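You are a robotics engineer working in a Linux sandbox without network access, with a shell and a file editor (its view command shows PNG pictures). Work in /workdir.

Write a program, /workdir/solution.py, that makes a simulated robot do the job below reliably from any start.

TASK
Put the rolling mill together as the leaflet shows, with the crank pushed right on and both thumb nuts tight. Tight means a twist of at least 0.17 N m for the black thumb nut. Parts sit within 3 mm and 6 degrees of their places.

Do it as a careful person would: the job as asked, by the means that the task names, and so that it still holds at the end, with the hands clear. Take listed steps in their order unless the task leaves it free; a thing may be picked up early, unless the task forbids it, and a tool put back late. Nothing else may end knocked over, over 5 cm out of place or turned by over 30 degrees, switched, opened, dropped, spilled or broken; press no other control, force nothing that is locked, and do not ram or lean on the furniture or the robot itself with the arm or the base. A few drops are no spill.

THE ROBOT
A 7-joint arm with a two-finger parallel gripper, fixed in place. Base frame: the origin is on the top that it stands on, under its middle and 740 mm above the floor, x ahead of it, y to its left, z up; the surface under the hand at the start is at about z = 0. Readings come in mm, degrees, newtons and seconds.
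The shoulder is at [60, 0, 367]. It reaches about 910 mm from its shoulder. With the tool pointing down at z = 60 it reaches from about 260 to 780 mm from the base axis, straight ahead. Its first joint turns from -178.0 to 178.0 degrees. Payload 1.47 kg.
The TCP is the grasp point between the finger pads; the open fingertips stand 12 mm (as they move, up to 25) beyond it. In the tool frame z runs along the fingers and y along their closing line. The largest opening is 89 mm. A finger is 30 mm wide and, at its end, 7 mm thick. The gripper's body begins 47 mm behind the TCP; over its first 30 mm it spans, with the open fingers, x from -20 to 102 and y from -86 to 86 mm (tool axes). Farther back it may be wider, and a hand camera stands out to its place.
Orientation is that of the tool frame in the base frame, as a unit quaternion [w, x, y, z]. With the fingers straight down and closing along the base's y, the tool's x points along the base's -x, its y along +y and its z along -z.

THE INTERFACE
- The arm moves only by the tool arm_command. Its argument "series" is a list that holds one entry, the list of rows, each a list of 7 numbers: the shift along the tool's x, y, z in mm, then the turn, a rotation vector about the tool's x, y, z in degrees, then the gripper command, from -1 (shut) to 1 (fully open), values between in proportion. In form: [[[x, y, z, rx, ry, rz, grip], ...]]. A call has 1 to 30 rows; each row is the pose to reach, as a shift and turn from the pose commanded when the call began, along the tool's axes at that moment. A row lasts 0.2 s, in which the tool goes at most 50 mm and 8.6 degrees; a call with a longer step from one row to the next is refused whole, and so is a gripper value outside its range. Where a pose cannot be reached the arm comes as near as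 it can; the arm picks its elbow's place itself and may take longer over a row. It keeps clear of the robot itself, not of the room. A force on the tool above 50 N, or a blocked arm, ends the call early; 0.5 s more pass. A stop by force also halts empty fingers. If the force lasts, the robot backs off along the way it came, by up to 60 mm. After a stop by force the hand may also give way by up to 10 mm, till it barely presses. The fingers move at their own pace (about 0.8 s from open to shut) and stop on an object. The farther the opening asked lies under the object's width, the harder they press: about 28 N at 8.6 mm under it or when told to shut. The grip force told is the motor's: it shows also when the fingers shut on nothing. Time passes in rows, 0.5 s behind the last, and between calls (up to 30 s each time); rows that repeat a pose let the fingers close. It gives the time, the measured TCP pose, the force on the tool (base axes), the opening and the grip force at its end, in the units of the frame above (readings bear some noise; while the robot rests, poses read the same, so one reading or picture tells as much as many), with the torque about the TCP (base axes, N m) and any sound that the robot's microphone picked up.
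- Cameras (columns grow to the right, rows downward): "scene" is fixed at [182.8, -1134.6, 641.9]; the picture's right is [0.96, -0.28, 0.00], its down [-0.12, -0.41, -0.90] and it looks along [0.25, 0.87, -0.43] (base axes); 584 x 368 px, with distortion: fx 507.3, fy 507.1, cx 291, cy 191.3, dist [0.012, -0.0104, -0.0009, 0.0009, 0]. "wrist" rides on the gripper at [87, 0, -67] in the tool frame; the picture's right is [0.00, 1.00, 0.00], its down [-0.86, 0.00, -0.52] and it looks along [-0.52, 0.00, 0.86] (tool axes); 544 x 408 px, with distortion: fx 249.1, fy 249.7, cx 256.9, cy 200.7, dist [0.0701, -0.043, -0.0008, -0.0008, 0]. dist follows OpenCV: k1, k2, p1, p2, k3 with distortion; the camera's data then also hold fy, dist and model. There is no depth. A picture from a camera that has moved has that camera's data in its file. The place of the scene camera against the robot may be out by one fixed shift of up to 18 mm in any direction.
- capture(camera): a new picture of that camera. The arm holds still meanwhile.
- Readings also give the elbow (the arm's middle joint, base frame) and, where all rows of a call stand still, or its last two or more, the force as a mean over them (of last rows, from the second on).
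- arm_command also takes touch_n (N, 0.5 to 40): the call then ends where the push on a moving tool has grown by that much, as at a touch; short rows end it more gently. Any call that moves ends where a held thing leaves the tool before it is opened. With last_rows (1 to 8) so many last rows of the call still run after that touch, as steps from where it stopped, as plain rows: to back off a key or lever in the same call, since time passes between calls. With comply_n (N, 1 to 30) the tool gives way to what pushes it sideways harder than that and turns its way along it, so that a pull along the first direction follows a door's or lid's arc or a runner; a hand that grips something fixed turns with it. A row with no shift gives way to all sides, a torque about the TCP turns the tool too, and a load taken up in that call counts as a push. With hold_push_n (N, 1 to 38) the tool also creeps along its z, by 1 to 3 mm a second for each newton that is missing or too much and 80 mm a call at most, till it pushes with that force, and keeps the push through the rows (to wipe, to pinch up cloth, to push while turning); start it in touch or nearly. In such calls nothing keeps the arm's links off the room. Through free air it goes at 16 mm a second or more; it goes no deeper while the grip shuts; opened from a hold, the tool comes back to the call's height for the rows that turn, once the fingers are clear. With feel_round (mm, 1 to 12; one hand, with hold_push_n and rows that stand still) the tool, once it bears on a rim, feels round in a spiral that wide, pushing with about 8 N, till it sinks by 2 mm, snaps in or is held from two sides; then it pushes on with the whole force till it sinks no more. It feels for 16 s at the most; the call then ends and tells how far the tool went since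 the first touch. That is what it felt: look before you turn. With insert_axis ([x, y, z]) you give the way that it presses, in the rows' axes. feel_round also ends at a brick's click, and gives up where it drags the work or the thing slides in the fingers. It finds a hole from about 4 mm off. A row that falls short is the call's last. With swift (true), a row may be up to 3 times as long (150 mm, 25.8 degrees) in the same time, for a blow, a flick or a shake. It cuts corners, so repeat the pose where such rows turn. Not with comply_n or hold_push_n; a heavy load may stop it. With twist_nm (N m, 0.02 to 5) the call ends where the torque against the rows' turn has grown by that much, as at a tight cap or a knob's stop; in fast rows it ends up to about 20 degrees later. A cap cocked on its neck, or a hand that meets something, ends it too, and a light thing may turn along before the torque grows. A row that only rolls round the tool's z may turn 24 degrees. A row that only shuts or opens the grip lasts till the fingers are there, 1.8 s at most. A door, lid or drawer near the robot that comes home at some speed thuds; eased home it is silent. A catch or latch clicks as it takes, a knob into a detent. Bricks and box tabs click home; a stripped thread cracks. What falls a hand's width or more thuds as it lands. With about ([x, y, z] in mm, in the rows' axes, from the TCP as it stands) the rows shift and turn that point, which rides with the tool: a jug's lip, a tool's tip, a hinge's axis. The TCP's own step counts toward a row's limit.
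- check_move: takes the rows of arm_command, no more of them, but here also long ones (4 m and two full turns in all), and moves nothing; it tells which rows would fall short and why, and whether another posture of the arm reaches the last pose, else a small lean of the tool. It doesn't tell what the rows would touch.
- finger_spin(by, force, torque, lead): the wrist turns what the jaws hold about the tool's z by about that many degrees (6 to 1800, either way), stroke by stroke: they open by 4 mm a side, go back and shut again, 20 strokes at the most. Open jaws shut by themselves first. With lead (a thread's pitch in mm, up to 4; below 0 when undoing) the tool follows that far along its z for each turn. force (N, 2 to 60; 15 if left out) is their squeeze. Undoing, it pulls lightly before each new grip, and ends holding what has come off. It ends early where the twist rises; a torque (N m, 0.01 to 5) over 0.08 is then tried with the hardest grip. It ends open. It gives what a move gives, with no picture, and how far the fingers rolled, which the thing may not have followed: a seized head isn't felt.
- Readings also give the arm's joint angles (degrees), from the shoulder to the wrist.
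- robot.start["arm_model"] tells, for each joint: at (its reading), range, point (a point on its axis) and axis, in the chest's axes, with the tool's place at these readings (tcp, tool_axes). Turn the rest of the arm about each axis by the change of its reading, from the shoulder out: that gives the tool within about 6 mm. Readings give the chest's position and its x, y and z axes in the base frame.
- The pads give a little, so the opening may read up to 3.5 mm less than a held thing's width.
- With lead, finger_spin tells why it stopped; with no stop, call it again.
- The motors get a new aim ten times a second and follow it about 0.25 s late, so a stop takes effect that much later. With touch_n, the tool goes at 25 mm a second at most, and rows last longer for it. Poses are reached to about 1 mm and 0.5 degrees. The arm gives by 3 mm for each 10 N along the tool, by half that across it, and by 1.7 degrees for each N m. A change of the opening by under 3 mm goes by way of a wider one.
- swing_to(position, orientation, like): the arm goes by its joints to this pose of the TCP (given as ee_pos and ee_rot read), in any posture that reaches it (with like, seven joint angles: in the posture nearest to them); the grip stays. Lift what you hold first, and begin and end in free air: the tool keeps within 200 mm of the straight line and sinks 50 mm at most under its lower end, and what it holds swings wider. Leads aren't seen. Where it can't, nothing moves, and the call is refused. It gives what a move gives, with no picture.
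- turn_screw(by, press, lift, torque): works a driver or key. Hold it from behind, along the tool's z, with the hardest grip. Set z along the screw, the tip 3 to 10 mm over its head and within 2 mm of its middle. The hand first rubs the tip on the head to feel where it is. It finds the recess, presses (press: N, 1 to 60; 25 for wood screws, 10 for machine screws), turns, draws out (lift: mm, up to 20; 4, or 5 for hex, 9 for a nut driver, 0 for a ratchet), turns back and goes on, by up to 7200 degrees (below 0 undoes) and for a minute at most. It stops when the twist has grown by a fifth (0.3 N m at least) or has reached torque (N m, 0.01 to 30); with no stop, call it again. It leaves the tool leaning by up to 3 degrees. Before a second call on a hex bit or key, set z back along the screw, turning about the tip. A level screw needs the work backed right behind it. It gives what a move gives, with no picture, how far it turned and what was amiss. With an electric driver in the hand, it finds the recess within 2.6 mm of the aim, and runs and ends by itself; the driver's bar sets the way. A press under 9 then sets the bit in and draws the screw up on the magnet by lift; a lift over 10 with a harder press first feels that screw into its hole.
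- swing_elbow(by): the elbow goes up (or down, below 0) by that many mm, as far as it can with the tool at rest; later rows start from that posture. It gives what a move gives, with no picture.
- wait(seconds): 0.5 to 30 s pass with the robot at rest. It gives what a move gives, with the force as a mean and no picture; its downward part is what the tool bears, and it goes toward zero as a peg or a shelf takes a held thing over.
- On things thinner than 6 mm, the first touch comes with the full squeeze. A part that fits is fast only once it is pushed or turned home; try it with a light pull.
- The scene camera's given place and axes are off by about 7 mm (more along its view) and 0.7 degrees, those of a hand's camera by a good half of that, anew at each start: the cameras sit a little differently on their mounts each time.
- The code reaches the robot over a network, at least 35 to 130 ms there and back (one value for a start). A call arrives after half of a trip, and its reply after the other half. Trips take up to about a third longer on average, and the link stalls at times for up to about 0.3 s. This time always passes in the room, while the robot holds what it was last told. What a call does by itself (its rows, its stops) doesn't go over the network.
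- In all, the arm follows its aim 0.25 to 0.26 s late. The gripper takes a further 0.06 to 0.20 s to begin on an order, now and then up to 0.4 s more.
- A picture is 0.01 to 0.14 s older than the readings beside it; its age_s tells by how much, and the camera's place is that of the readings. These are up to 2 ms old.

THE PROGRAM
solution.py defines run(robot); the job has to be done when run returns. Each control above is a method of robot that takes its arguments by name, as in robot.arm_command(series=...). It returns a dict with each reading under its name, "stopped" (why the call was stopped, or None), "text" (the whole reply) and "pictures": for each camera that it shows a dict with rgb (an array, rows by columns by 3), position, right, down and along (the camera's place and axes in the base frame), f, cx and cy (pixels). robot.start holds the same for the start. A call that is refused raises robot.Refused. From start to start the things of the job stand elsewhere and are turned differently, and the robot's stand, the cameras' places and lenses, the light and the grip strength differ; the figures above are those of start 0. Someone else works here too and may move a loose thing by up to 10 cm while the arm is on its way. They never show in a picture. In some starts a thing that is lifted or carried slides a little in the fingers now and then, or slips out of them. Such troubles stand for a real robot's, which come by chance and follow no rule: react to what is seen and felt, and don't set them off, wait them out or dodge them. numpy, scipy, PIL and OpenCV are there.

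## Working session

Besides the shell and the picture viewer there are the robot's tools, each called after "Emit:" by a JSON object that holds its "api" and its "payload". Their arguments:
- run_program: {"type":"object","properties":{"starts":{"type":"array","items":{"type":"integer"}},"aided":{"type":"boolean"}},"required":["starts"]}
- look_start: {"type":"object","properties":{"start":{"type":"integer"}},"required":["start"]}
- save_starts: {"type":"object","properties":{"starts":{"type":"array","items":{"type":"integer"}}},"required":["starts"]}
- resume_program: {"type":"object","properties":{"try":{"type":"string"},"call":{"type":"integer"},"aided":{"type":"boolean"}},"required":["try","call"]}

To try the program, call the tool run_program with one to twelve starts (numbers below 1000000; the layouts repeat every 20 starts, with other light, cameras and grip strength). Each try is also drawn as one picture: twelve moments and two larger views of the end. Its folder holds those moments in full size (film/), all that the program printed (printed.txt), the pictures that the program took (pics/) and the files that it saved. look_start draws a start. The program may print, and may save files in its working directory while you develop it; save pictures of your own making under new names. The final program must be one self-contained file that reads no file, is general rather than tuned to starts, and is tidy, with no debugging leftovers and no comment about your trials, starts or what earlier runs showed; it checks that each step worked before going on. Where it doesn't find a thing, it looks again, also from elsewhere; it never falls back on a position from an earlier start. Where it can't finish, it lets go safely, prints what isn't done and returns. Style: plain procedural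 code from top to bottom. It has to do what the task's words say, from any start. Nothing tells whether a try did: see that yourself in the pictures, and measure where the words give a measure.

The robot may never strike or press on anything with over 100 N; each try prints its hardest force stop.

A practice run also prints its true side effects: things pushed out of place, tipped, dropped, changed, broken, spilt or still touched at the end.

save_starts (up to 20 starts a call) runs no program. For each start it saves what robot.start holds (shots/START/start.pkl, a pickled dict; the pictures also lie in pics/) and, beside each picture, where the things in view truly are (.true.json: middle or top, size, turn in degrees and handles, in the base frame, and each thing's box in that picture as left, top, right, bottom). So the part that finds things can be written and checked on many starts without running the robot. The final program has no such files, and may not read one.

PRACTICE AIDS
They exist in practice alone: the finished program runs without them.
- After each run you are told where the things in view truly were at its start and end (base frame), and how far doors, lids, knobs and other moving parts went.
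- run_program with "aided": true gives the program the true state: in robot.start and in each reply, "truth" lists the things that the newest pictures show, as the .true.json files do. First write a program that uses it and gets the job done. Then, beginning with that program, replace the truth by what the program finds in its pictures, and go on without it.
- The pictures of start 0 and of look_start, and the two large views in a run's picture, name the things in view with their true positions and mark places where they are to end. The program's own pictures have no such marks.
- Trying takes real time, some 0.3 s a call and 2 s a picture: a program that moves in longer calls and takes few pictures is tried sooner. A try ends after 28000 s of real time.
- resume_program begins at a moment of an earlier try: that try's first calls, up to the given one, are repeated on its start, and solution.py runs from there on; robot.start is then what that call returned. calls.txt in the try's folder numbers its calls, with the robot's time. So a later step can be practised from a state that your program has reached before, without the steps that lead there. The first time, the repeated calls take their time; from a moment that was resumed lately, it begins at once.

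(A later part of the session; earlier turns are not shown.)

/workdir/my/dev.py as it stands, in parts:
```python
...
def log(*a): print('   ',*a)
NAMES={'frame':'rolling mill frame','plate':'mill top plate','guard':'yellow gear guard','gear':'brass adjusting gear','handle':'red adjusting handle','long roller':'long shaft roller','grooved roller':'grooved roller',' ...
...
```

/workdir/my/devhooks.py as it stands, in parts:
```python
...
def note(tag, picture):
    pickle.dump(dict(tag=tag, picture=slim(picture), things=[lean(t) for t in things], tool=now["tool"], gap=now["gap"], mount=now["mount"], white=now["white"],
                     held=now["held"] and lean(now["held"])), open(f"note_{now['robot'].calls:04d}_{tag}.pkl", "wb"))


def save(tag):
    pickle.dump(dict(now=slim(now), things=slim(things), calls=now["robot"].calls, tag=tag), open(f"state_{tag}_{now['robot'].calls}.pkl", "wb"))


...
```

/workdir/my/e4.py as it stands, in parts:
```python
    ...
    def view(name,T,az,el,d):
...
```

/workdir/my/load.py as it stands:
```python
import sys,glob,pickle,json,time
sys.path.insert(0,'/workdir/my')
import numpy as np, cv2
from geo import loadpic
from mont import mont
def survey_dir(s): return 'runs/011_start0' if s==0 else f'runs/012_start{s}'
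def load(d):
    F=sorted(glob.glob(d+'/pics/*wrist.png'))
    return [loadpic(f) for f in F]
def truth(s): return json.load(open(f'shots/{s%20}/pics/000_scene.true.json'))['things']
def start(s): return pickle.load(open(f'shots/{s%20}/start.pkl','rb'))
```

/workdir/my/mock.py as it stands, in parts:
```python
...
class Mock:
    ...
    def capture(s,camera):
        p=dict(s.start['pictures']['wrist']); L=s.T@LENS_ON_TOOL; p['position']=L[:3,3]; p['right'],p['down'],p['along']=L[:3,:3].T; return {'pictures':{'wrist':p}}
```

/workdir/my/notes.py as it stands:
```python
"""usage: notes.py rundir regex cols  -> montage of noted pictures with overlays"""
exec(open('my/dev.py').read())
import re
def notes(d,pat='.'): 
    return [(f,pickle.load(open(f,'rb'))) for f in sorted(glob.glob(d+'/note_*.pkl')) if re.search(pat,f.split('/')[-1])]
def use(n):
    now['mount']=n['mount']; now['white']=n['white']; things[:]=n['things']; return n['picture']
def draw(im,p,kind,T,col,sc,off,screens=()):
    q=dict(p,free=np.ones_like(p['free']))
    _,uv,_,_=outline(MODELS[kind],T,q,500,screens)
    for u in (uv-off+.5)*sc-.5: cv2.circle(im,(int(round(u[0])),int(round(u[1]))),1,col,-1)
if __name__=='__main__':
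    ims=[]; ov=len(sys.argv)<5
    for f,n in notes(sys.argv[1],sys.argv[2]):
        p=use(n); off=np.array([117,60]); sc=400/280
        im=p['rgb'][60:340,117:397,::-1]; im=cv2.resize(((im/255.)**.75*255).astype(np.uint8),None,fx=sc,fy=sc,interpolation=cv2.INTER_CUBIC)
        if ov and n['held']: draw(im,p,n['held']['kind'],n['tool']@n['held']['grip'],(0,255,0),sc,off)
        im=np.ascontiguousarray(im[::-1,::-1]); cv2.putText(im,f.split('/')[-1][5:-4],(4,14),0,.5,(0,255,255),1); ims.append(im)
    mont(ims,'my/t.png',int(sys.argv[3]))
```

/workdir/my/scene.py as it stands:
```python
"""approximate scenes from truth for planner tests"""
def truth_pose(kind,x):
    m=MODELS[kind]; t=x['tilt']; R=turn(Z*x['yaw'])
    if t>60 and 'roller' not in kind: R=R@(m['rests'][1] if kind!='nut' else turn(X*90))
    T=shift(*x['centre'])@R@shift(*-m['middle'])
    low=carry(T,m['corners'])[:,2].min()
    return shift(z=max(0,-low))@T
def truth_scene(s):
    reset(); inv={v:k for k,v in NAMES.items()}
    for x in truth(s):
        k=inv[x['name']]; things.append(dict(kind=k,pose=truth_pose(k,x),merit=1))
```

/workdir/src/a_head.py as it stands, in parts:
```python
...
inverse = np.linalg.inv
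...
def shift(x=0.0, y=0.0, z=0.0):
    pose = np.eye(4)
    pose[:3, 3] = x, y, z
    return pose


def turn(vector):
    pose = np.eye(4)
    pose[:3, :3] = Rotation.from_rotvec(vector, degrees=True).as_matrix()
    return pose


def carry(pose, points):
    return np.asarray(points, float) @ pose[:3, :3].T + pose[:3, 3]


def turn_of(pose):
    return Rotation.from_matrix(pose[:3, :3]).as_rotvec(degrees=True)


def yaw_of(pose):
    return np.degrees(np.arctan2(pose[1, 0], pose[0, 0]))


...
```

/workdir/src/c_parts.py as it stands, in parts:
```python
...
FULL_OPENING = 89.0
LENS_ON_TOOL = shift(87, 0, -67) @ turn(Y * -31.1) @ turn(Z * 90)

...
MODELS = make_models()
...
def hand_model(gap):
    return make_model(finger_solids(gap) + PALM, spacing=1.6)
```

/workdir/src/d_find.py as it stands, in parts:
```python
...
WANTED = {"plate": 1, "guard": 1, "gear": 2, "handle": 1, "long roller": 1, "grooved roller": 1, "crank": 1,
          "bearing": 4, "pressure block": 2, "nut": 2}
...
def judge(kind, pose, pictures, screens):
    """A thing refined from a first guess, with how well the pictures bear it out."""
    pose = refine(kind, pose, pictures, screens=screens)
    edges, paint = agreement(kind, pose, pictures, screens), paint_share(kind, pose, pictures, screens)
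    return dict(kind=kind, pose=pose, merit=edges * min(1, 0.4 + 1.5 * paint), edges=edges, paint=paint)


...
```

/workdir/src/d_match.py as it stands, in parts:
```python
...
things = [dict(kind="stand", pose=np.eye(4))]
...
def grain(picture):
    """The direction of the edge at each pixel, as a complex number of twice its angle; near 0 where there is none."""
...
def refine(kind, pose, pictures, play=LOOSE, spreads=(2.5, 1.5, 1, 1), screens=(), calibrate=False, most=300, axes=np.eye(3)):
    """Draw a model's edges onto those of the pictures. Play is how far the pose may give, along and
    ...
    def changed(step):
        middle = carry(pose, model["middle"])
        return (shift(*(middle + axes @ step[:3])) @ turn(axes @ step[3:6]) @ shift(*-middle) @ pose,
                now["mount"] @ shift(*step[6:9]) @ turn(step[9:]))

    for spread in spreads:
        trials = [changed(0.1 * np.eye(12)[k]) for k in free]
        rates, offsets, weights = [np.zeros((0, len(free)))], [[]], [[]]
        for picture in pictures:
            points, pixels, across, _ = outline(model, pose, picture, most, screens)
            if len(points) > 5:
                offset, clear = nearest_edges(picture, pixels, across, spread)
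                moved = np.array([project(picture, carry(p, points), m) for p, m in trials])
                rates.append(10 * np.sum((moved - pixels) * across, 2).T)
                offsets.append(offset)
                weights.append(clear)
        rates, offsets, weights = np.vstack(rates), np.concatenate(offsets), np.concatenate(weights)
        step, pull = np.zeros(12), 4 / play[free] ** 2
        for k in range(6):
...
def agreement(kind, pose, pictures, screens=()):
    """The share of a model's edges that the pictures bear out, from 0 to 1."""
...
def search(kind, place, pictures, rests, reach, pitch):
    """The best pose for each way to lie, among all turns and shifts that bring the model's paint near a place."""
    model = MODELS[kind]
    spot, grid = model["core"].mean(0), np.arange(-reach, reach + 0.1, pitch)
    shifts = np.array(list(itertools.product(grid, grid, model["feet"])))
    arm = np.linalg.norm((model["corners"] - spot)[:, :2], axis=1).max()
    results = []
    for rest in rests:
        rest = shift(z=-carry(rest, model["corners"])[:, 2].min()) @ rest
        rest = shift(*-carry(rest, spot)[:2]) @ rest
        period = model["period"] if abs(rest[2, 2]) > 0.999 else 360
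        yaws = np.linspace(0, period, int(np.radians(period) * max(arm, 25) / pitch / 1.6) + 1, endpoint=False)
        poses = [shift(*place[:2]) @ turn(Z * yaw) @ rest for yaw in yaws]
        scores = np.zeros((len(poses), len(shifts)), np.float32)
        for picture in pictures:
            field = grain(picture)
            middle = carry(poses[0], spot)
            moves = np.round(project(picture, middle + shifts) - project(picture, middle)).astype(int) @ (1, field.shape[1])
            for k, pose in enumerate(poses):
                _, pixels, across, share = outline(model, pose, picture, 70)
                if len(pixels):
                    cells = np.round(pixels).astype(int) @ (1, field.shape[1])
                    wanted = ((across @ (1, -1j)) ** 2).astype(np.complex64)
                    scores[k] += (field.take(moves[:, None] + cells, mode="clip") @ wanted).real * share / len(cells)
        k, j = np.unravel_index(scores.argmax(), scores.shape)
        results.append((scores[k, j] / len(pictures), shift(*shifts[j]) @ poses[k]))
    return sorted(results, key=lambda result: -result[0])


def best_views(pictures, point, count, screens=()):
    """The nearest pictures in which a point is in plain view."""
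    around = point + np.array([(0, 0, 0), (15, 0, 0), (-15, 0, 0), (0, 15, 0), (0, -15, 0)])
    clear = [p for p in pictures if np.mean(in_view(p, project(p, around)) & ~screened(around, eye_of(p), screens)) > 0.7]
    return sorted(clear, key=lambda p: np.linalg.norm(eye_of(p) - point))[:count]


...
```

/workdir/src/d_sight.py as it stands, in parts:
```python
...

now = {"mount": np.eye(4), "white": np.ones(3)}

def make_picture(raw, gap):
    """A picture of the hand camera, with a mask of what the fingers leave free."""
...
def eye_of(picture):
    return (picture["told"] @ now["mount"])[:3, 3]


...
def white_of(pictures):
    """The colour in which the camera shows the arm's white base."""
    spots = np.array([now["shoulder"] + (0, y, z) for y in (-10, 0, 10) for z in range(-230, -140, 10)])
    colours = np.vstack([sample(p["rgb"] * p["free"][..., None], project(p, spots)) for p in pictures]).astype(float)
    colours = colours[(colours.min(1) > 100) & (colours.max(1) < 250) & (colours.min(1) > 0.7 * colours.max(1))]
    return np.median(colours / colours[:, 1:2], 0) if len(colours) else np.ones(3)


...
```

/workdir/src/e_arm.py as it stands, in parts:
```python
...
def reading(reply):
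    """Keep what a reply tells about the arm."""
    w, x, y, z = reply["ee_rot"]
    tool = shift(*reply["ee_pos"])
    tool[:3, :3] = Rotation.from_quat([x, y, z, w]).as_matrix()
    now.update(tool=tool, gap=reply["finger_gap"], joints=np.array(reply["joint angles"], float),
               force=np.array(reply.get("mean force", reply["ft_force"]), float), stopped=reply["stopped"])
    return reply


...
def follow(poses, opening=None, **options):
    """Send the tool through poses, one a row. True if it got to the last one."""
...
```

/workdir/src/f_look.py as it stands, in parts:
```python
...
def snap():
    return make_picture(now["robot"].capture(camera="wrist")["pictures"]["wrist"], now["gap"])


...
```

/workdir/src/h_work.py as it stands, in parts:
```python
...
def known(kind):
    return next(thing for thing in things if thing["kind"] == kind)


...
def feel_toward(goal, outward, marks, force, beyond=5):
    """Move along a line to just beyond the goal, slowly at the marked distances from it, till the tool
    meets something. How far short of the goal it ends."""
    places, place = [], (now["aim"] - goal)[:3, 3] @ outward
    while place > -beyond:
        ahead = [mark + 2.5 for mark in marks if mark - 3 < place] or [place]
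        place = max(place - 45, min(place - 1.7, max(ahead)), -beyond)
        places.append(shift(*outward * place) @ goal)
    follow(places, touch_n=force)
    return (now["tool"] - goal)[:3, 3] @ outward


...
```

View /workdir/my/t.png

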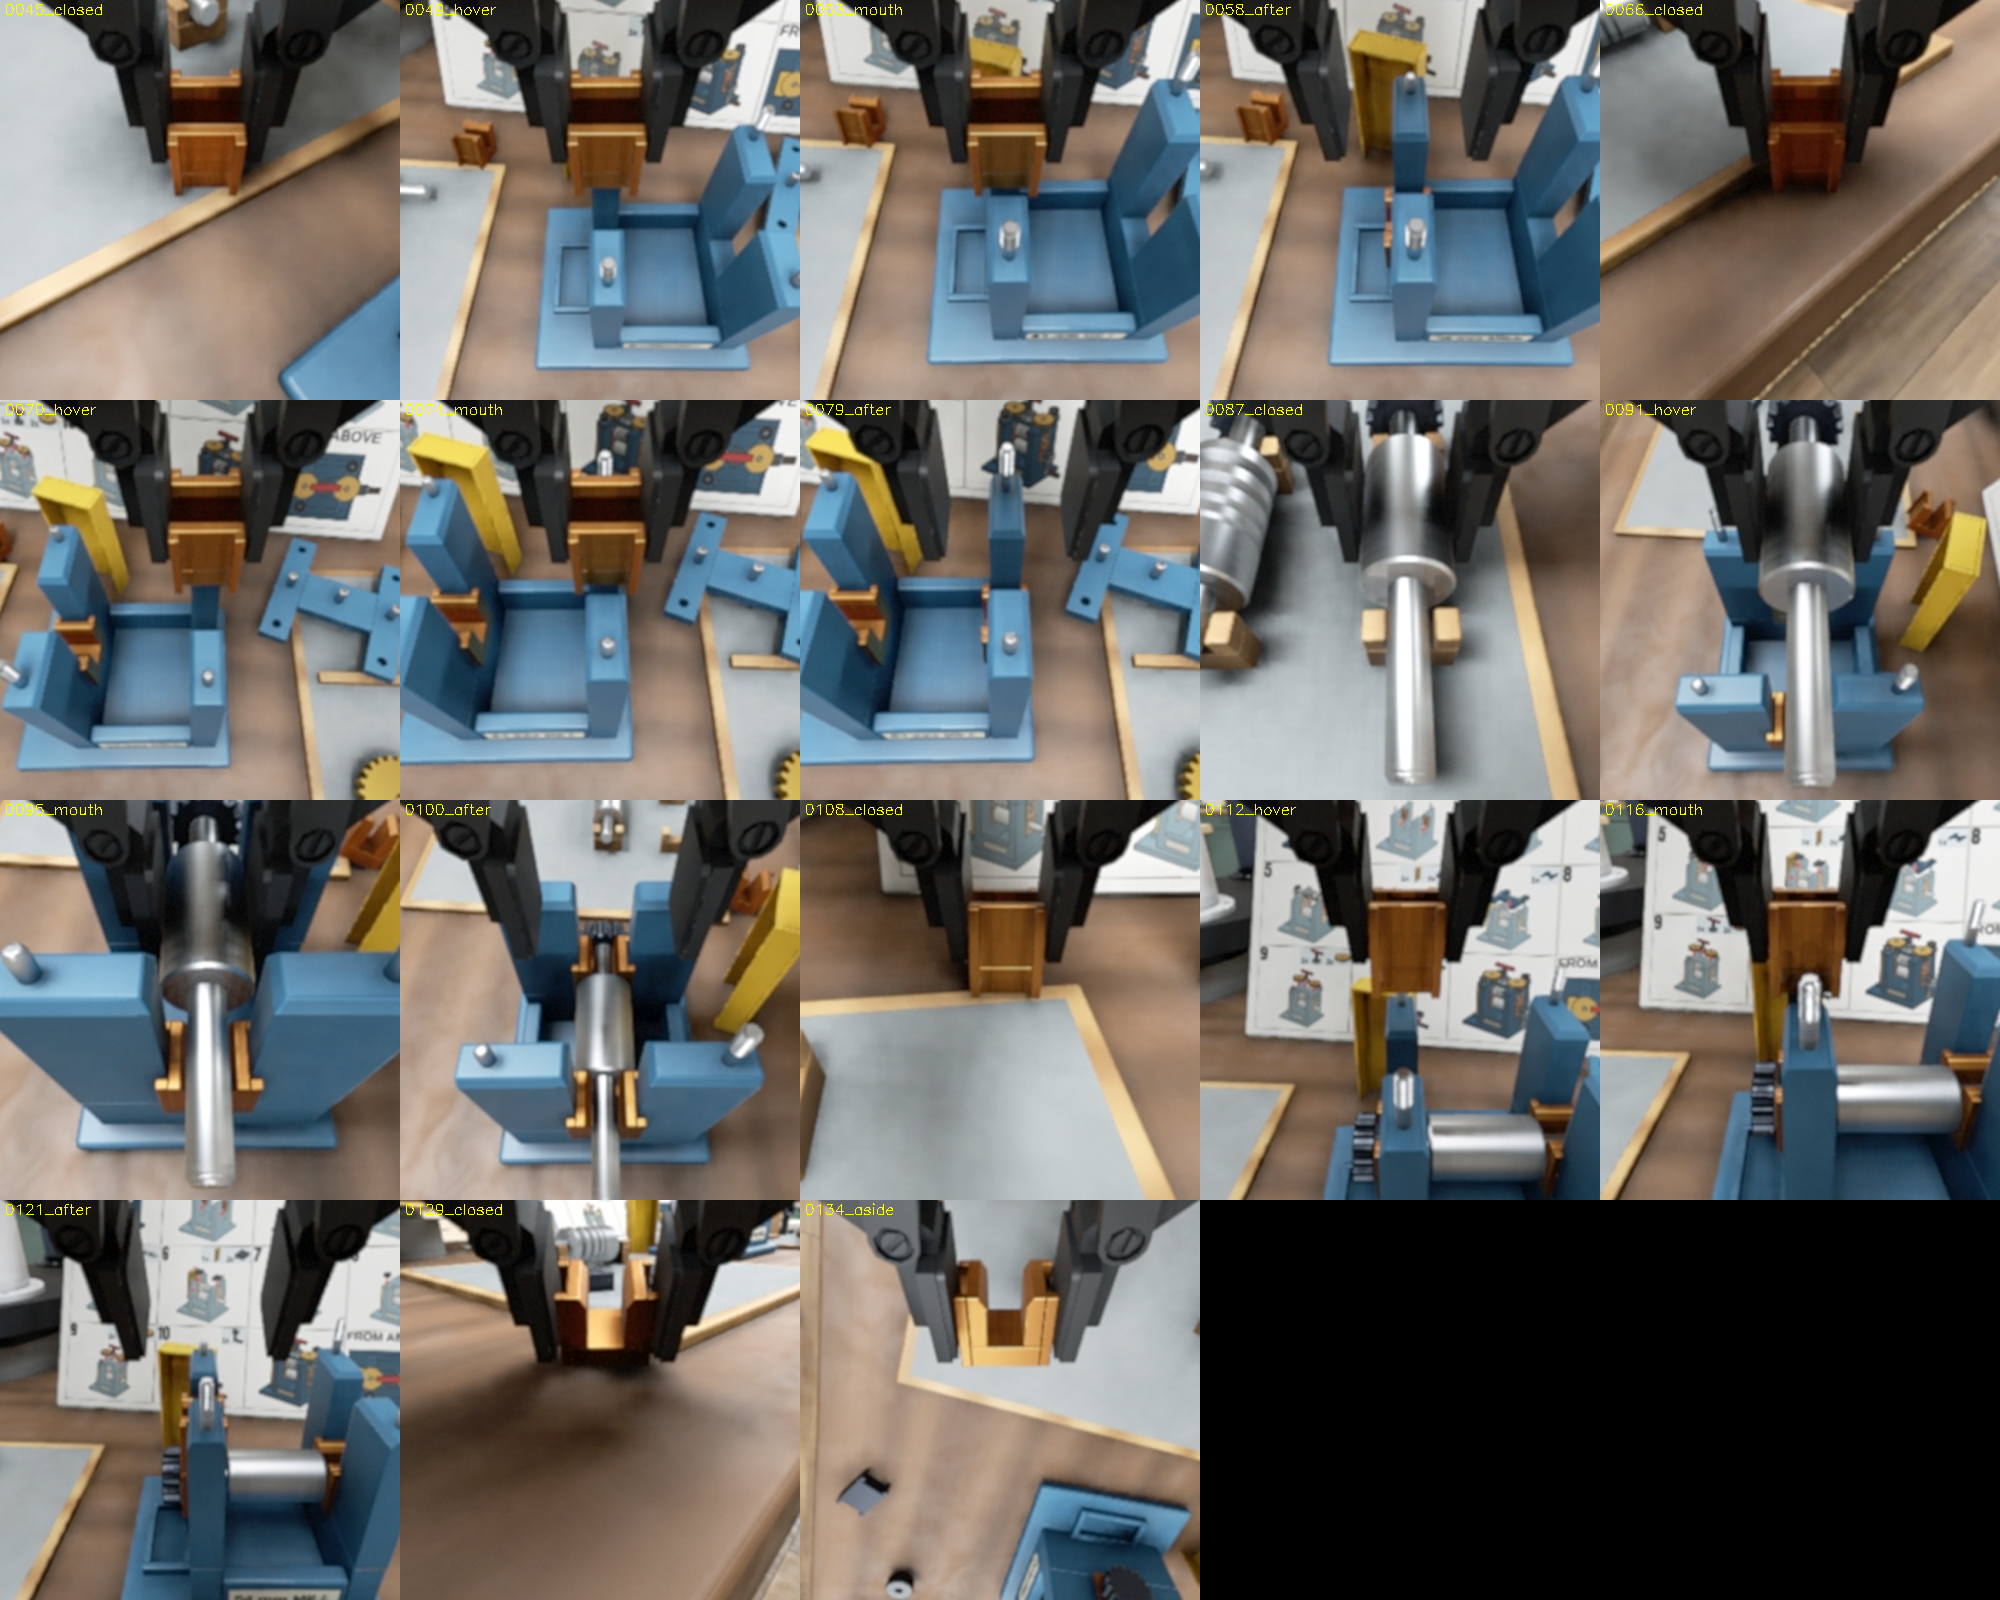

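```bash
cd /workdir
cat > my/h1.py <<'E'
__name__='x'; exec(open('my/notes.py').read())
for f,n in notes(sys.argv[1],'closed|hover|mouth|aside'):
    p=use(n); h=n['held']; k=h['kind']; T=n['tool']; q=dict(p,free=np.ones_like(p['free']))
    MODELS['hand']=hand_model(round(n['gap'])+1); S=[dict(kind='hand',pose=T)]
    P0=T@h['grip']; o=f"{f.split('/')[-1][5:-4]:12} {k[:8]:8} a0 {agreement(k,P0,[q],S):.2f}"
    for play in ([9,0,0,0,9,0],[9,0,9,0,9,0],[9,9,9,9,9,9]):
        P=refine(k,P0,[q],np.array(play,float),(5,3,2,1.5,1,1),S,axes=T[:3,:3],most=400)
        d=(carry(P,MODELS[k]['middle'])-carry(P0,MODELS[k]['middle']))@T[:3,:3]; r=turn_of(P@inverse(P0))@T[:3,:3]
        o+=f" | {agreement(k,P,[q],S):.2f} "+' '.join(f'{v:5.1f}' for v,pl in zip(np.r_[d,r],play) if pl)
    print(o)
E
export OMP_NUM_THREADS=1 OPENBLAS_NUM_THREADS=1; python3 my/h1.py runs/014_start11; sed -n '44,58p' runs/014_start11/trace.txt | cut -c1-330
```

```text
0045_closed  bearing  a0 0.00 | 0.00   0.0   0.0 | 0.00   0.0   0.0   0.0 | 0.00   0.0   0.0   0.0   0.0   0.0  -0.0
0049_hover   bearing  a0 0.00 | 0.00   0.0   0.0 | 0.00   0.0   0.0   0.0 | 0.00   0.0   0.0   0.0  -0.0   0.0   0.0
0053_mouth   bearing  a0 0.00 | 0.00   0.0   0.0 | 0.00   0.0   0.0   0.0 | 0.00   0.0   0.0   0.0  -0.0   0.0   0.0
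0066_closed  bearing  a0 0.00 | 0.00   0.0   0.0 | 0.00   0.0   0.0   0.0 | 0.00   0.0   0.0   0.0  -0.0   0.0   0.0
0070_hover   bearing  a0 0.00 | 0.00   0.0  -0.0 | 0.00   0.0   0.0  -0.0 | 0.00   0.0   0.0   0.0  -0.0  -0.0  -0.0
0074_mouth   bearing  a0 0.00 | 0.00   0.0  -0.0 | 0.00   0.0   0.0  -0.0 | 0.00   0.0   0.0   0.0  -0.0  -0.0  -0.0
0087_closed  long rol a0 0.00 | 0.00   0.0  -0.0 | 0.00   0.0   0.0  -0.0 | 0.00   0.0   0.0   0.0  -0.0  -0.0   0.0
0091_hover   long rol a0 0.00 | 0.00   0.0   0.0 | 0.00   0.0   0.0   0.0 | 0.00   0.0   0.0   0.0  -0.0   0.0  -0.0
0095_mouth   long rol a0 0.00 | 0.00   0.0   0.0 | 0.00   0.0   0.0   0.0 | 0.00   0.0   0.0   0.0  -0.0   0.0  -0.0
0108_closed  bearing  a0 0.00 | 0.00   0.0   0.0 | 0.00   0.0   0.0   0.0 | 0.00   0.0   0.0   0.0  -0.0   0.0  -0.0
0112_hover   bearing  a0 0.00 | 0.00   0.0  -0.0 | 0.00   0.0   0.0  -0.0 | 0.00   0.0   0.0   0.0  -0.0  -0.0  -0.0
0116_mouth   bearing  a0 0.00 | 0.00   0.0   0.0 | 0.00   0.0   0.0   0.0 | 0.00   0.0   0.0   0.0  -0.0   0.0  -0.0
0129_closed  bearing  a0 0.00 | 0.00   0.0  -0.0 | 0.00   0.0   0.0  -0.0 | 0.00   0.0   0.0   0.0   0.0  -0.0   0.0
0134_aside   bearing  a0 0.00 | 0.00   0.0  -0.0 | 0.00   0.0   0.0  -0.0 | 0.00   0.0   0.0   0.0   0.0  -0.0  -0.0
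44 arm_command {} rows=1 | clock: 80.3 | ee_pos: [403.8, -129.5, 47.1] | ee_rot: [0.001, 0.994, 0.111, 0.0] | ft_force: [-0.2, 0.8, 0.4] | mean force: [-0.18, 0.1, -0.01] | ft_torque: [-0.02, 0.0, -0.01] | finger_gap: 24.2 | gripper_force: 25.6 | joint angles: [-12.0, 22.3, -5.9, 148.3, 12.5, 9.8, -42.6] | elbow: [214.9, -38.7, 
45 capture {'camera': 'wrist'} rows=0 | taken
46 arm_command {} rows=2 | clock: 81.3 | ee_pos: [402.1, -128.4, 66.9] | ee_rot: [0.002, 0.994, 0.11, -0.001] | ft_force: [-0.3, -0.4, -0.9] | ft_torque: [-0.01, 0.01, 0.0] | finger_gap: 24.2 | gripper_force: 25.9 | joint angles: [-9.9, 17.8, -8.4, 149.6, 10.6, 13.0, -40.9] | elbow: [198.0, -31.3, 631.6] | joints allow a turn ab
47 arm_command {} rows=3 | clock: 82.4 | ee_pos: [403.8, -128.7, 107.5] | ee_rot: [0.002, 0.993, 0.115, -0.001] | ft_force: [-0.9, -0.4, -1.0] | ft_torque: [0.03, 0.01, 0.0] | finger_gap: 24.2 | gripper_force: 25.9 | joint angles: [-7.2, 9.4, -12.3, 150.3, 5.1, 20.7, -37.3] | elbow: [154.6, -24.9, 647.9] | joints allow a turn ab
48 arm_command {} rows=12 | clock: 85.6 | ee_pos: [463.6, -16.0, 200.4] | ee_rot: [0.001, 0.93, -0.367, 0.0] | ft_force: [0.1, 0.1, -0.8] | ft_torque: [0.02, 0.0, -0.02] | finger_gap: 24.2 | gripper_force: 26.4 | joint angles: [-3.8, -0.7, 1.5, 140.8, -0.1, 39.9, 41.0] | elbow: [110.5, -0.6, 660.6] | joints allow a turn about th
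49 capture {'camera': 'wrist'} rows=0 | taken
50 arm_command {} rows=3 | clock: 86.8 | ee_pos: [462.8, -16.1, 169.5] | ee_rot: [0.001, 0.93, -0.367, 0.0] | ft_force: [-0.7, 0.9, -0.5] | ft_torque: [0.0, -0.01, 0.01] | finger_gap: 24.2 | gripper_force: 25.5 | joint angles: [-3.7, 3.6, 1.5, 142.3, -0.4, 34.1, 41.2] | elbow: [133.0, -3.1, 653.5] | joints allow a turn about the
51 arm_command {} rows=1 | clock: 87.5 | ee_pos: [463.2, -14.7, 167.9] | ee_rot: [-0.004, 0.928, -0.372, 0.0] | ft_force: [0.7, -0.6, -1.7] | ft_torque: [-0.02, 0.01, -0.02] | finger_gap: 24.2 | gripper_force: 26.6 | joint angles: [-3.8, 3.8, 1.6, 142.4, 0.6, 33.7, 41.0] | elbow: [128.6, -1.0, 655.2] | joints allow a turn about 
52 arm_command {} rows=1 | clock: 88.3 | ee_pos: [463.8, -15.7, 169.9] | ee_rot: [0.0, 0.928, -0.372, 0.001] | ft_force: [-0.6, 0.2, -0.9] | ft_torque: [-0.03, 0.0, 0.01] | finger_gap: 24.2 | gripper_force: 25.8 | joint angles: [-3.7, 3.7, 1.5, 142.1, -0.3, 34.2, 41.7] | elbow: [127.1, -2.7, 656.5] | joints allow a turn about th
53 capture {'camera': 'wrist'} rows=0 | taken
54 arm_command {'touch_n': 8} rows=12 | clock: 93.6 | ee_pos: [463.0, -15.0, 88.9] | ee_rot: [0.001, 0.93, -0.368, 0.0] | ft_force: [-2.4, 2.6, 1.5] | ft_torque: [0.02, 0.01, -0.03] | finger_gap: 24.2 | gripper_force: 26.0 | joint angles: [-3.3, 17.3, 1.1, 142.6, -0.9, 20.1, 41.8] | elbow: [198.2, -7.6, 632.3] | joints allow a t
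55 arm_command {} rows=1 | clock: 95.6 | ee_pos: [463.0, -15.0, 88.9] | ee_rot: [0.0, 0.93, -0.368, 0.0] | ft_force: [0.0, -0.1, -0.1] | mean force: [0.3, 0.19, 0.03] | ft_torque: [-0.01, 0.0, -0.03] | finger_gap: 41.5 | gripper_force: 0.1 | joint angles: [-3.3, 17.3, 1.0, 142.7, -1.0, 20.0, 41.9] | elbow: [198.2, -7.6, 632.3] |
56 arm_command {} rows=2 | clock: 96.5 | ee_pos: [463.0, -16.3, 113.3] | ee_rot: [0.0, 0.93, -0.368, 0.0] | ft_force: [-0.4, -0.2, 0.3] | ft_torque: [0.01, 0.0, -0.01] | finger_gap: 41.5 | gripper_force: 0.0 | joint angles: [-3.5, 12.9, 1.1, 142.9, -0.7, 24.2, 41.4] | elbow: [176.2, -2.6, 643.4] | joints allow a turn about the t
57 arm_command {} rows=2 | clock: 97.5 | ee_pos: [461.4, -16.5, 165.3] | ee_rot: [0.001, 0.93, -0.368, 0.001] | ft_force: [-0.3, -0.4, -0.3] | ft_torque: [-0.01, -0.01, -0.02] | finger_gap: 41.5 | gripper_force: 0.1 | joint angles: [-3.5, 4.0, 1.1, 142.7, -0.2, 33.3, 41.0] | elbow: [133.2, -3.8, 657.0] | joints allow a turn abou
58 capture {'camera': 'wrist'} rows=0 | taken
```

```bash
cd /workdir; sed -i "s/MODELS\['hand'\]=hand_model(round(n\['gap'\])+1)/MODELS['hand']=make_model(finger_solids(n['gap']+1)[::2],spacing=9)/" my/h1.py; export OMP_NUM_THREADS=1 OPENBLAS_NUM_THREADS=1; python3 my/h1.py runs/014_start11; python3 my/notes.py runs/014_start11 '0049|0091|0112|0134' 4
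```

```text
0045_closed  bearing  a0 0.52 | 0.57   0.7  -1.5 | 0.57   0.7   0.0  -1.4 | 0.58   1.0   0.2  -0.5   0.4  -1.6  -0.2
0049_hover   bearing  a0 0.25 | 0.26   0.5   1.4 | 0.37  -5.0   5.0  -0.9 | 0.58   1.1   1.2  -0.7   0.2   1.5   0.2
0053_mouth   bearing  a0 0.17 | 0.27   1.1   1.2 | 0.37  -4.3   5.5   0.1 | 0.61   0.8   1.0   0.4   0.0   1.1   0.2
0066_closed  bearing  a0 0.17 | 0.20   0.4   0.0 | 0.35  13.0 -11.0   6.3 | 0.48   2.0   1.5  -1.3  -0.8   1.0  -0.2
0070_hover   bearing  a0 0.26 | 0.35  -1.2  -0.1 | 0.35  -0.8  -0.4  -0.1 | 0.57   0.4   0.7  -1.6   0.4  -1.3  -0.2
0074_mouth   bearing  a0 0.29 | 0.36  -0.9  -0.9 | 0.35  -1.5   0.7  -0.5 | 0.60   0.3   0.8  -1.3   0.1  -1.5  -0.4
0087_closed  long rol a0 0.32 | 0.43  -1.7  -1.8 | 0.47  -0.6  -1.2  -1.2 | 0.49  -0.6   0.2  -1.2  -1.4  -1.1  -0.2
0091_hover   long rol a0 0.50 | 0.54  -0.5   0.6 | 0.55   0.0  -0.7   0.8 | 0.58   0.1   0.1  -0.8  -2.3   0.9   0.0
0095_mouth   long rol a0 0.42 | 0.49  -0.8   0.3 | 0.49  -0.8  -0.2   0.3 | 0.49  -0.8  -0.1  -0.0  -1.9   0.4  -0.0
0108_closed  bearing  a0 0.26 | 0.30  -0.5   0.4 | 0.38  -4.6   4.2  -0.6 | 0.55  -0.1   0.6  -0.4   0.7   0.5   1.7
0112_hover   bearing  a0 0.29 | 0.35  -0.4   0.9 | 0.41  -2.6   2.5   0.6 | 0.56  -0.8   0.8   0.5  -0.2   1.2   0.4
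0116_mouth   bearing  a0 0.24 | 0.26  -0.0   1.8 | 0.48  11.8 -10.8   4.0 | 0.42   4.2  -0.6  -3.0   6.4   2.0  -0.6
0129_closed  bearing  a0 0.11 | 0.16  -2.3 -11.1 | 0.25 -15.0  11.0 -13.6 | 0.33  -0.8   1.4  -1.2  -0.6 -10.6  -0.4
0134_aside   bearing  a0 0.26 | 0.35   2.6   2.1 | 0.35   2.6   0.0   2.1 | 0.40   2.3  -0.1   0.5  -2.4   1.6  -0.1
```

View /workdir/my/t.png

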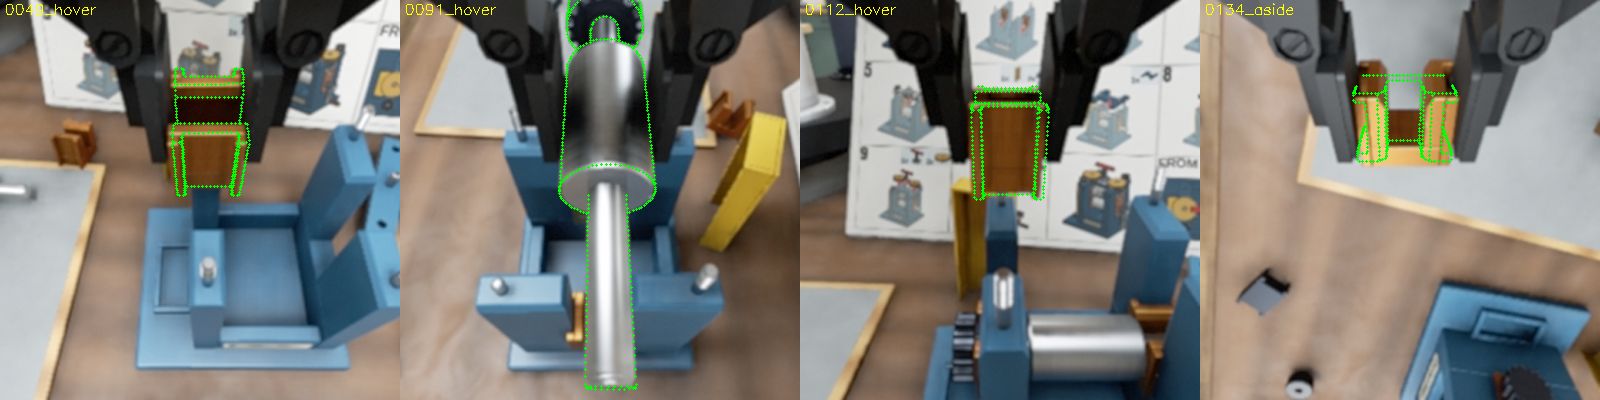

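```bash
cd /workdir; cat > my/h2.py <<'E'
__name__='x'; exec(open('my/notes.py').read())
for f,n in notes(sys.argv[1]):
    D=inverse(n['tool'])@n['picture']['told']@inverse(LENS_ON_TOOL); print(f.split('/')[-1][5:-4],D[:3,3].round(2),turn_of(D).round(2))
print(n['mount'][:3,3],turn_of(n['mount']))
s=start(11); reading(s); p=make_picture(s['pictures']['wrist'],88); D=inverse(now['tool'])@p['told']; print(D.round(4)); print([k for k in s['pictures']['wrist']])
E
python3 my/h2.py runs/014_start11; sed -n '48,49p' runs/014_start11/trace.txt | cut -c300-900
```

```text
0045_closed [-1.24 -0.2  -1.05] [ 0.04 -0.08  0.02]
0049_hover [-1.22  0.78 -1.22] [ 0.03 -0.06  0.01]
0053_mouth [-0.97  0.65 -0.75] [-0.08 -0.07 -0.03]
0058_after [-1.16  0.34 -1.25] [ 0.06 -0.18 -0.01]
0066_closed [-0.71  0.89 -0.8 ] [-0.07 -0.02 -0.06]
0070_hover [-1.17  0.41 -1.38] [ 0.06 -0.07 -0.1 ]
0074_mouth [-1.06  0.4  -1.12] [ 0.03 -0.09 -0.07]
0079_after [-1.34  0.37 -1.16] [-0.03 -0.04 -0.04]
0087_closed [-1.15 -0.22 -1.06] [-0.01 -0.02 -0.07]
0091_hover [-1.   -0.28 -1.26] [ 0.03 -0.03 -0.07]
0095_mouth [-1.01 -0.35 -1.46] [ 0.02  0.01 -0.1 ]
0100_after [-0.85 -0.22 -1.24] [ 0.04  0.06 -0.09]
0108_closed [-1.23  0.72 -1.48] [ 0.05 -0.12 -0.01]
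0112_hover [-1.34  0.54 -0.79] [ 0.12 -0.11  0.02]
0116_mouth [-1.11  0.66 -0.9 ] [-0.03 -0.13 -0.05]
0121_after [-1.08  0.2  -0.76] [ 0.07  0.   -0.01]
0129_closed [-0.57  0.88 -1.06] [-0.02 -0.14 -0.05]
0134_aside [-0.39 -0.94 -1.33] [-0.04  0.03  0.03]
[ 3.16061685  2.57822964 -9.25794354] [ 0.23034142 -0.18572369  0.18128342]
[[ 7.000e-04 -8.562e-01 -5.166e-01  8.710e+01]
 [ 1.000e+00  3.000e-04  9.000e-04 -2.000e-01]
 [-6.000e-04 -5.166e-01  8.562e-01 -6.800e+01]
 [ 0.000e+00  0.000e+00  0.000e+00  1.000e+00]]
['position', 'right', 'down', 'along', 'f', 'cx', 'cy', 'fy', 'dist', 'model', 'age_s', 'rgb']
 | joints allow a turn about the tool's z of: [130.0, -210.0] | chest position: [-0.2, 0.0, 367.0] | chest axes: [[1.0, 0.0, 0.0], [0.0, 1.0, 0.0], [0.0, 0.0, 1.0]]
```

```bash
cd /workdir; cat > my/h3.py <<'E'
exec(open('my/dev.py').read())
import re
def pairs(d):
    P=load(d); out=[]; k=0; last=None
    files=sorted(glob.glob(d+'/pics/*wrist.png'))
    by={int(f.split('/')[-1][:3]):p for f,p in zip(files,P)}
    caps=[]
    for line in open(d+'/trace.txt'):
        if ' capture ' in line: caps.append(last); continue
        pos=eval(re.search(r'ee_pos: (\[.*?\])',line)[1]); w,x,y,z=eval(re.search(r'ee_rot: (\[.*?\])',line)[1])
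        last=shift(*pos); last[:3,:3]=Rotation.from_quat([x,y,z,w]).as_matrix()
    P=P[len(P)-len(caps):]
    return [(T,make_picture(p,88)['told']) for T,p in zip(caps,P)]
for d in sys.argv[1:]:
    Q=pairs(d)
    tools=np.array([t for t,_ in Q]); cams=np.array([c for _,c in Q])
    rot=np.mean([turn_of(inverse(t)@c@inverse(LENS_ON_TOOL)) for t,c in Q],0)
    R=np.array([(c@inverse(turn(rot)@LENS_ON_TOOL))[:3,:3] for c in cams])
    e=cams[:,:3,3]-tools[:,:3,3]
    for name,A in (('tool',R),('tool+base',np.concatenate([R,np.tile(np.eye(3),(len(R),1,1))],2))):
        x=np.linalg.lstsq(A.reshape(-1,A.shape[2]),e.ravel(),rcond=None)[0]; r=e-A@x
        print(d,name,len(Q),x.round(2),'res',r.std(0).round(2),rot.round(2))
E
python3 my/h3.py runs/014_start11 runs/014_start1
```

```text
runs/014_start11 tool 40 [ 86.18   0.2  -68.03] res [0.33 0.26 0.23] [ 0.02 -0.06 -0.05]
runs/014_start11 tool+base 40 [ 8.652e+01  3.000e-02 -6.781e+01 -7.300e-01  1.000e-01  2.500e-01] res [0.23 0.17 0.19] [ 0.02 -0.06 -0.05]
runs/014_start1 tool 8 [ 86.09  -0.11 -68.17] res [0.42 0.23 0.22] [-0.11 -0.07 -0.03]
runs/014_start1 tool+base 8 [ 86.68  -0.14 -66.92  -0.22   0.88   1.25] res [0.13 0.09 0.22] [-0.11 -0.07 -0.03]
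```

```bash
cd /workdir; cat > my/h4.py <<'E'
exec(open('my/dev.py').read())
now['robot']=None
for s in range(20):
    if s==17: continue
    st=start(s); reading(st); p=make_picture(st['pictures']['wrist'],88); D=inverse(now['tool'])@p['told']
    print(s,D[:3,3].round(1),turn_of(D@inverse(LENS_ON_TOOL)).round(1),np.round(st['chest position'],1),np.round(np.array(st['arm_model']['tcp'])+st['chest position']-now['tool'][:3,3],1),p['focus'].round(), p['rgb'].shape)
E
python3 my/h4.py
```

```text
0 [ 86.7   0.3 -67.6] [-0. -0.  0.] [-3.000e-01 -1.000e-01  3.669e+02] [-0.1  0.   0. ] [249. 250.] (408, 544, 3)
1 [ 86.7   1.  -68.1] [ 0.   0.1 -0. ] [  0.  -0. 367.] [0.1 0.1 0.2] [249. 250.] (408, 544, 3)
2 [ 87.5  -0.2 -68. ] [ 0.  -0.   0.1] [1.000e-01 1.000e-01 3.671e+02] [0.1 0.1 0.1] [249. 250.] (408, 544, 3)
3 [ 85.9  -0.2 -68.1] [-0.1 -0.  -0. ] [1.000e-01 2.000e-01 3.671e+02] [0.1 0.3 0.2] [249. 250.] (408, 544, 3)
4 [ 86.9   0.7 -68.3] [ 0. -0.  0.] [ 1.00e-01 -1.00e-01  3.67e+02] [ 0.  -0.1  0.2] [249. 250.] (408, 544, 3)
5 [ 87.   -0.5 -67.8] [ 0.  -0.1 -0.1] [-1.000e-01 -0.000e+00  3.671e+02] [ 0.  -0.1 -0.1] [249. 250.] (408, 544, 3)
6 [ 85.5  -0.1 -68.1] [ 0.1 -0.1 -0. ] [-1.000e-01  0.000e+00  3.671e+02] [-0.1  0.1  0.1] [249. 250.] (408, 544, 3)
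7 [ 86.5  -0.7 -68. ] [-0.1 -0.   0.1] [-0.00e+00  2.00e-01  3.67e+02] [0.  0.2 0.1] [249. 250.] (408, 544, 3)
8 [ 86.2   0.5 -68.2] [-0.  -0.1 -0. ] [-1.000e-01  0.000e+00  3.671e+02] [-0.1 -0.2  0.3] [249. 250.] (408, 544, 3)
9 [ 85.5   0.3 -68.4] [ 0.  0. -0.] [ 2.00e-01 -0.00e+00  3.67e+02] [0.2 0.1 0.1] [249. 250.] (408, 544, 3)
10 [ 85.9   0.6 -68.1] [0.1 0.  0. ] [-0.000e+00 -1.000e-01  3.671e+02] [ 0.1 -0.1  0.1] [249. 250.] (408, 544, 3)
11 [ 87.1  -0.2 -68. ] [-0. -0. -0.] [-2.00e-01  0.00e+00  3.67e+02] [-0.2 -0.1  0.1] [249. 250.] (408, 544, 3)
12 [ 86.9   0.4 -68. ] [-0. -0.  0.] [-2.000e-01 -1.000e-01  3.671e+02] [-0.4  0.1  0.2] [249. 250.] (408, 544, 3)
13 [ 86.2   0.7 -67.2] [ 0.  -0.1 -0. ] [1.00e-01 1.00e-01 3.67e+02] [0.2 0.2 0.1] [249. 250.] (408, 544, 3)
14 [ 86.7   0.6 -68. ] [ 0.  -0.  -0.1] [-2.000e-01 -0.000e+00  3.669e+02] [-0.3 -0.1 -0.2] [249. 250.] (408, 544, 3)
15 [ 85.8   1.  -68.2] [ 0.  -0.1 -0.1] [-0.000e+00 -1.000e-01  3.669e+02] [0.  0.2 0. ] [249. 250.] (408, 544, 3)
16 [ 87.2   0.2 -68.3] [ 0. -0.  0.] [1.000e-01 1.000e-01 3.671e+02] [0.1 0.  0.3] [249. 250.] (408, 544, 3)
18 [ 86.3  -0.6 -67.6] [-0.  -0.1 -0. ] [ 1.000e-01 -2.000e-01  3.669e+02] [ 0.  -0.1  0. ] [249. 250.] (408, 544, 3)
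19 [ 87.    0.5 -68. ] [0.1 0.  0.1] [-1.00e-01  2.00e-01  3.67e+02] [-0.1  0.4  0. ] [249. 250.] (408, 544, 3)
```

```bash
cd /workdir; sed -i 's/shift(87, 0, -67) @ turn(Y \* -31.1)/shift(86.5, 0, -68) @ turn(Y * -31.1)/' src/c_parts.py
sed -i "s/T=n\['tool'\];/T=p['told']@inverse(LENS_ON_TOOL);/; s/(\[9,0,0,0,9,0\],\[9,0,9,0,9,0\],\[9,9,9,9,9,9\])/([9,9,0,0,0,0],[9,9,0,0,9,0],[9,9,9,0,9,0])/" my/h1.py;  python3 my/h1.py runs/014_start11
```

```text
0045_closed  bearing  a0 0.33 | 0.54   1.7   0.4 | 0.58   1.1   0.4   1.1 | 0.59   1.4   0.4  -0.3   1.0
0049_hover   bearing  a0 0.30 | 0.55   1.2   0.4 | 0.56   1.5   0.5   1.5 | 0.57   2.0   0.5  -0.6   1.6
0053_mouth   bearing  a0 0.33 | 0.58   1.3   0.4 | 0.60   1.4   0.4   1.2 | 0.60   1.5   0.4  -0.1   1.2
0066_closed  bearing  a0 0.35 | 0.45   0.5   0.5 | 0.46   0.5   0.5   0.2 | 0.47   2.1   0.5  -1.4   0.9
0070_hover   bearing  a0 0.48 | 0.54  -0.1   0.3 | 0.54  -0.1   0.3  -0.0 | 0.57   1.1   0.4  -1.3  -1.2
0074_mouth   bearing  a0 0.49 | 0.56  -0.0   0.4 | 0.57  -0.0   0.3  -1.3 | 0.59   1.0   0.4  -1.2  -1.4
0087_closed  long rol a0 0.33 | 0.38  -0.2   0.4 | 0.44  -1.0   0.4  -1.7 | 0.48   0.1   0.4  -1.2  -1.1
0091_hover   long rol a0 0.40 | 0.51   0.4   0.4 | 0.55   0.3   0.4   0.7 | 0.58   0.6   0.5  -0.5   0.8
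0095_mouth   long rol a0 0.38 | 0.45   0.1   0.4 | 0.48   0.0   0.4   0.4 | 0.48  -0.3   0.4   0.4   0.3
0108_closed  bearing  a0 0.43 | 0.56   0.7   0.4 | 0.60   0.8   0.4   3.6 | 0.60   1.1   0.4  -0.5   3.1
0112_hover   bearing  a0 0.49 | 0.56   0.1   0.4 | 0.57   0.3   0.4   1.2 | 0.57   0.3   0.4  -0.0   1.2
0116_mouth   bearing  a0 0.43 | 0.53   0.2   0.5 | 0.54   0.7   0.5   2.3 | 0.54   0.8   0.5  -0.1   2.3
0129_closed  bearing  a0 0.20 | 0.23  -0.4   0.5 | 0.32  -2.0   0.4 -10.7 | 0.32  -2.8   0.4   0.7 -10.7
0134_aside   bearing  a0 0.24 | 0.35   2.1   0.6 | 0.38   2.8   0.6   1.9 | 0.38   2.2   0.6   0.7   2.2
```

```bash
cd /workdir; python3 - <<'E'
def sub(f,a,b,n=1):
    s=open(f).read(); assert a in s,(f,a); open(f,'w').write(s.replace(a,b) if n==0 else s.replace(a,b,n))
# bias
sub('src/e_arm.py','tool = shift(*reply["ee_pos"])','tool = shift(*reply["ee_pos"] - now["bias"])')
sub('src/d_sight.py','"white": np.ones(3)}','"white": np.ones(3), "bias": np.zeros(3)}')
sub('src/f_look.py','''    return make_picture(now["robot"].capture(camera="wrist")["pictures"]["wrist"], now["gap"])''','''    """A new picture. The camera's place also shows the steady offset of the tool's readings."""
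    picture = make_picture(now["robot"].capture(camera="wrist")["pictures"]["wrist"], now["gap"])
    tool = picture["told"] @ inverse(LENS_ON_TOOL)
    now["bias"] = now["bias"] + 0.15 * (now["tool"] - tool)[:3, 3]
    now["tool"] = tool
    return picture''')
# search with blur
sub('src/d_match.py','''    results = []
    for rest in rests:''','''    blurs = [max(0.1, 0.4 * pitch * p["focus"][0] / np.linalg.norm(eye_of(p) - place) - 0.5) for p in pictures]
    fields = [cv2.GaussianBlur(np.dstack([grain(p).real, grain(p).imag]), (0, 0), blur).view(np.complex64)[..., 0]
              for p, blur in zip(pictures, blurs)]
    results = []
    for rest in rests:''')
sub('src/d_match.py','''        for picture in pictures:
            field = grain(picture)
''','''        for picture, field in zip(pictures, fields):
''')
sub('src/h_work.py','''    follow(places, touch_n=force)
    return (now["tool"] - goal)[:3, 3] @ outward''','''    arrived = follow(places, touch_n=force)
    short = (now["tool"] - goal)[:3, 3] @ outward
    if not arrived:
        now["aim"] = shift(*outward * short) @ goal
    return short''')
E
cat > my/r1.py <<'E'
exec(open('my/dev.py').read())
def scene(d,n0=1,n1=None):
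    f=glob.glob(d+'/state_0_*.pkl')
    if f: L=pickle.load(open(f[0],'rb')); now['mount']=L['now']['mount']; P=[make_picture(p,88.8) for p in load(d)[:17]]
    else: L=pickle.load(open(d+'/log.pkl','rb')); now['mount']=L['mount']; P=[make_picture(p,88.8) for p in load(d)[:22]]
    now['white']=white_of(P[:2]); things[:]=[t for t in L['things'] if t['kind'] not in WANTED]
    return P[1:],L
if __name__=='__main__':
  for d,s in (('runs/014_start11',11),('runs/013_start10',10),('runs/013_start16',16)):
    P,L=scene(d); tr=truth(s)
    for name,tray in (('roller','roller tray'),('gear','gear tray')):
        T=known(tray)['pose']
        for x in tr:
            if name in x['name'] and 'guard' not in x['name']:
                k={v:k for k,v in NAMES.items()}[x['name']]; Q=inverse(T)@truth_pose(k,x); print(x['name'],Q[:3,3].round(1),round(yaw_of(Q)))
    T=known('roller tray')['pose']
    for y in (100,35):
        V=best_views(P,carry(T,[0,y,28]),4,[t for t in things if 'tray' not in t['kind']])
        print(y,[f"{k[:2]}{a} {g['merit']:.2f}/{g['edges']:.2f}" for k in('long roller','grooved roller') for a in(0,180) for g in [judge(k,T@shift(0,y,28)@turn(Z*a),V,things)]])
E
export OMP_NUM_THREADS=1 OPENBLAS_NUM_THREADS=1; python3 my/r1.py
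```

```text
long shaft roller [-0.8 99.4 28. ] 0
grooved roller [-0.2 33.9 28. ] 0
brass adjusting gear [-86.9 -39.5  16. ] 0
brass adjusting gear [ -2.  -38.9  16. ] 0
100 ['lo0 0.55/0.55', 'lo180 0.28/0.35', 'gr0 0.32/0.32', 'gr180 0.18/0.24']
35 ['lo0 0.50/0.50', 'lo180 0.17/0.37', 'gr0 0.57/0.57', 'gr180 0.18/0.38']
long shaft roller [ 0.9 99.3 28. ] 0
grooved roller [ 0.7 34.2 28. ] 0
brass adjusting gear [-85.6 -40.2  16. ] 0
brass adjusting gear [ -0.7 -39.5  16. ] 0
100 ['lo0 0.59/0.59', 'lo180 0.23/0.36', 'gr0 0.33/0.33', 'gr180 0.14/0.23']
35 ['lo0 0.43/0.43', 'lo180 0.16/0.31', 'gr0 0.50/0.50', 'gr180 0.16/0.29']
long shaft roller [-0.  98.3 28. ] 0
grooved roller [ 0.2 33.2 28. ] 0
brass adjusting gear [-85.1 -40.3  16. ] 0
brass adjusting gear [ -0.2 -40.2  16. ] 0
100 ['lo0 0.47/0.47', 'lo180 0.18/0.27', 'gr0 0.26/0.26', 'gr180 0.12/0.18']
35 ['lo0 0.45/0.45', 'lo180 0.18/0.33', 'gr0 0.50/0.50', 'gr180 0.16/0.30']
```

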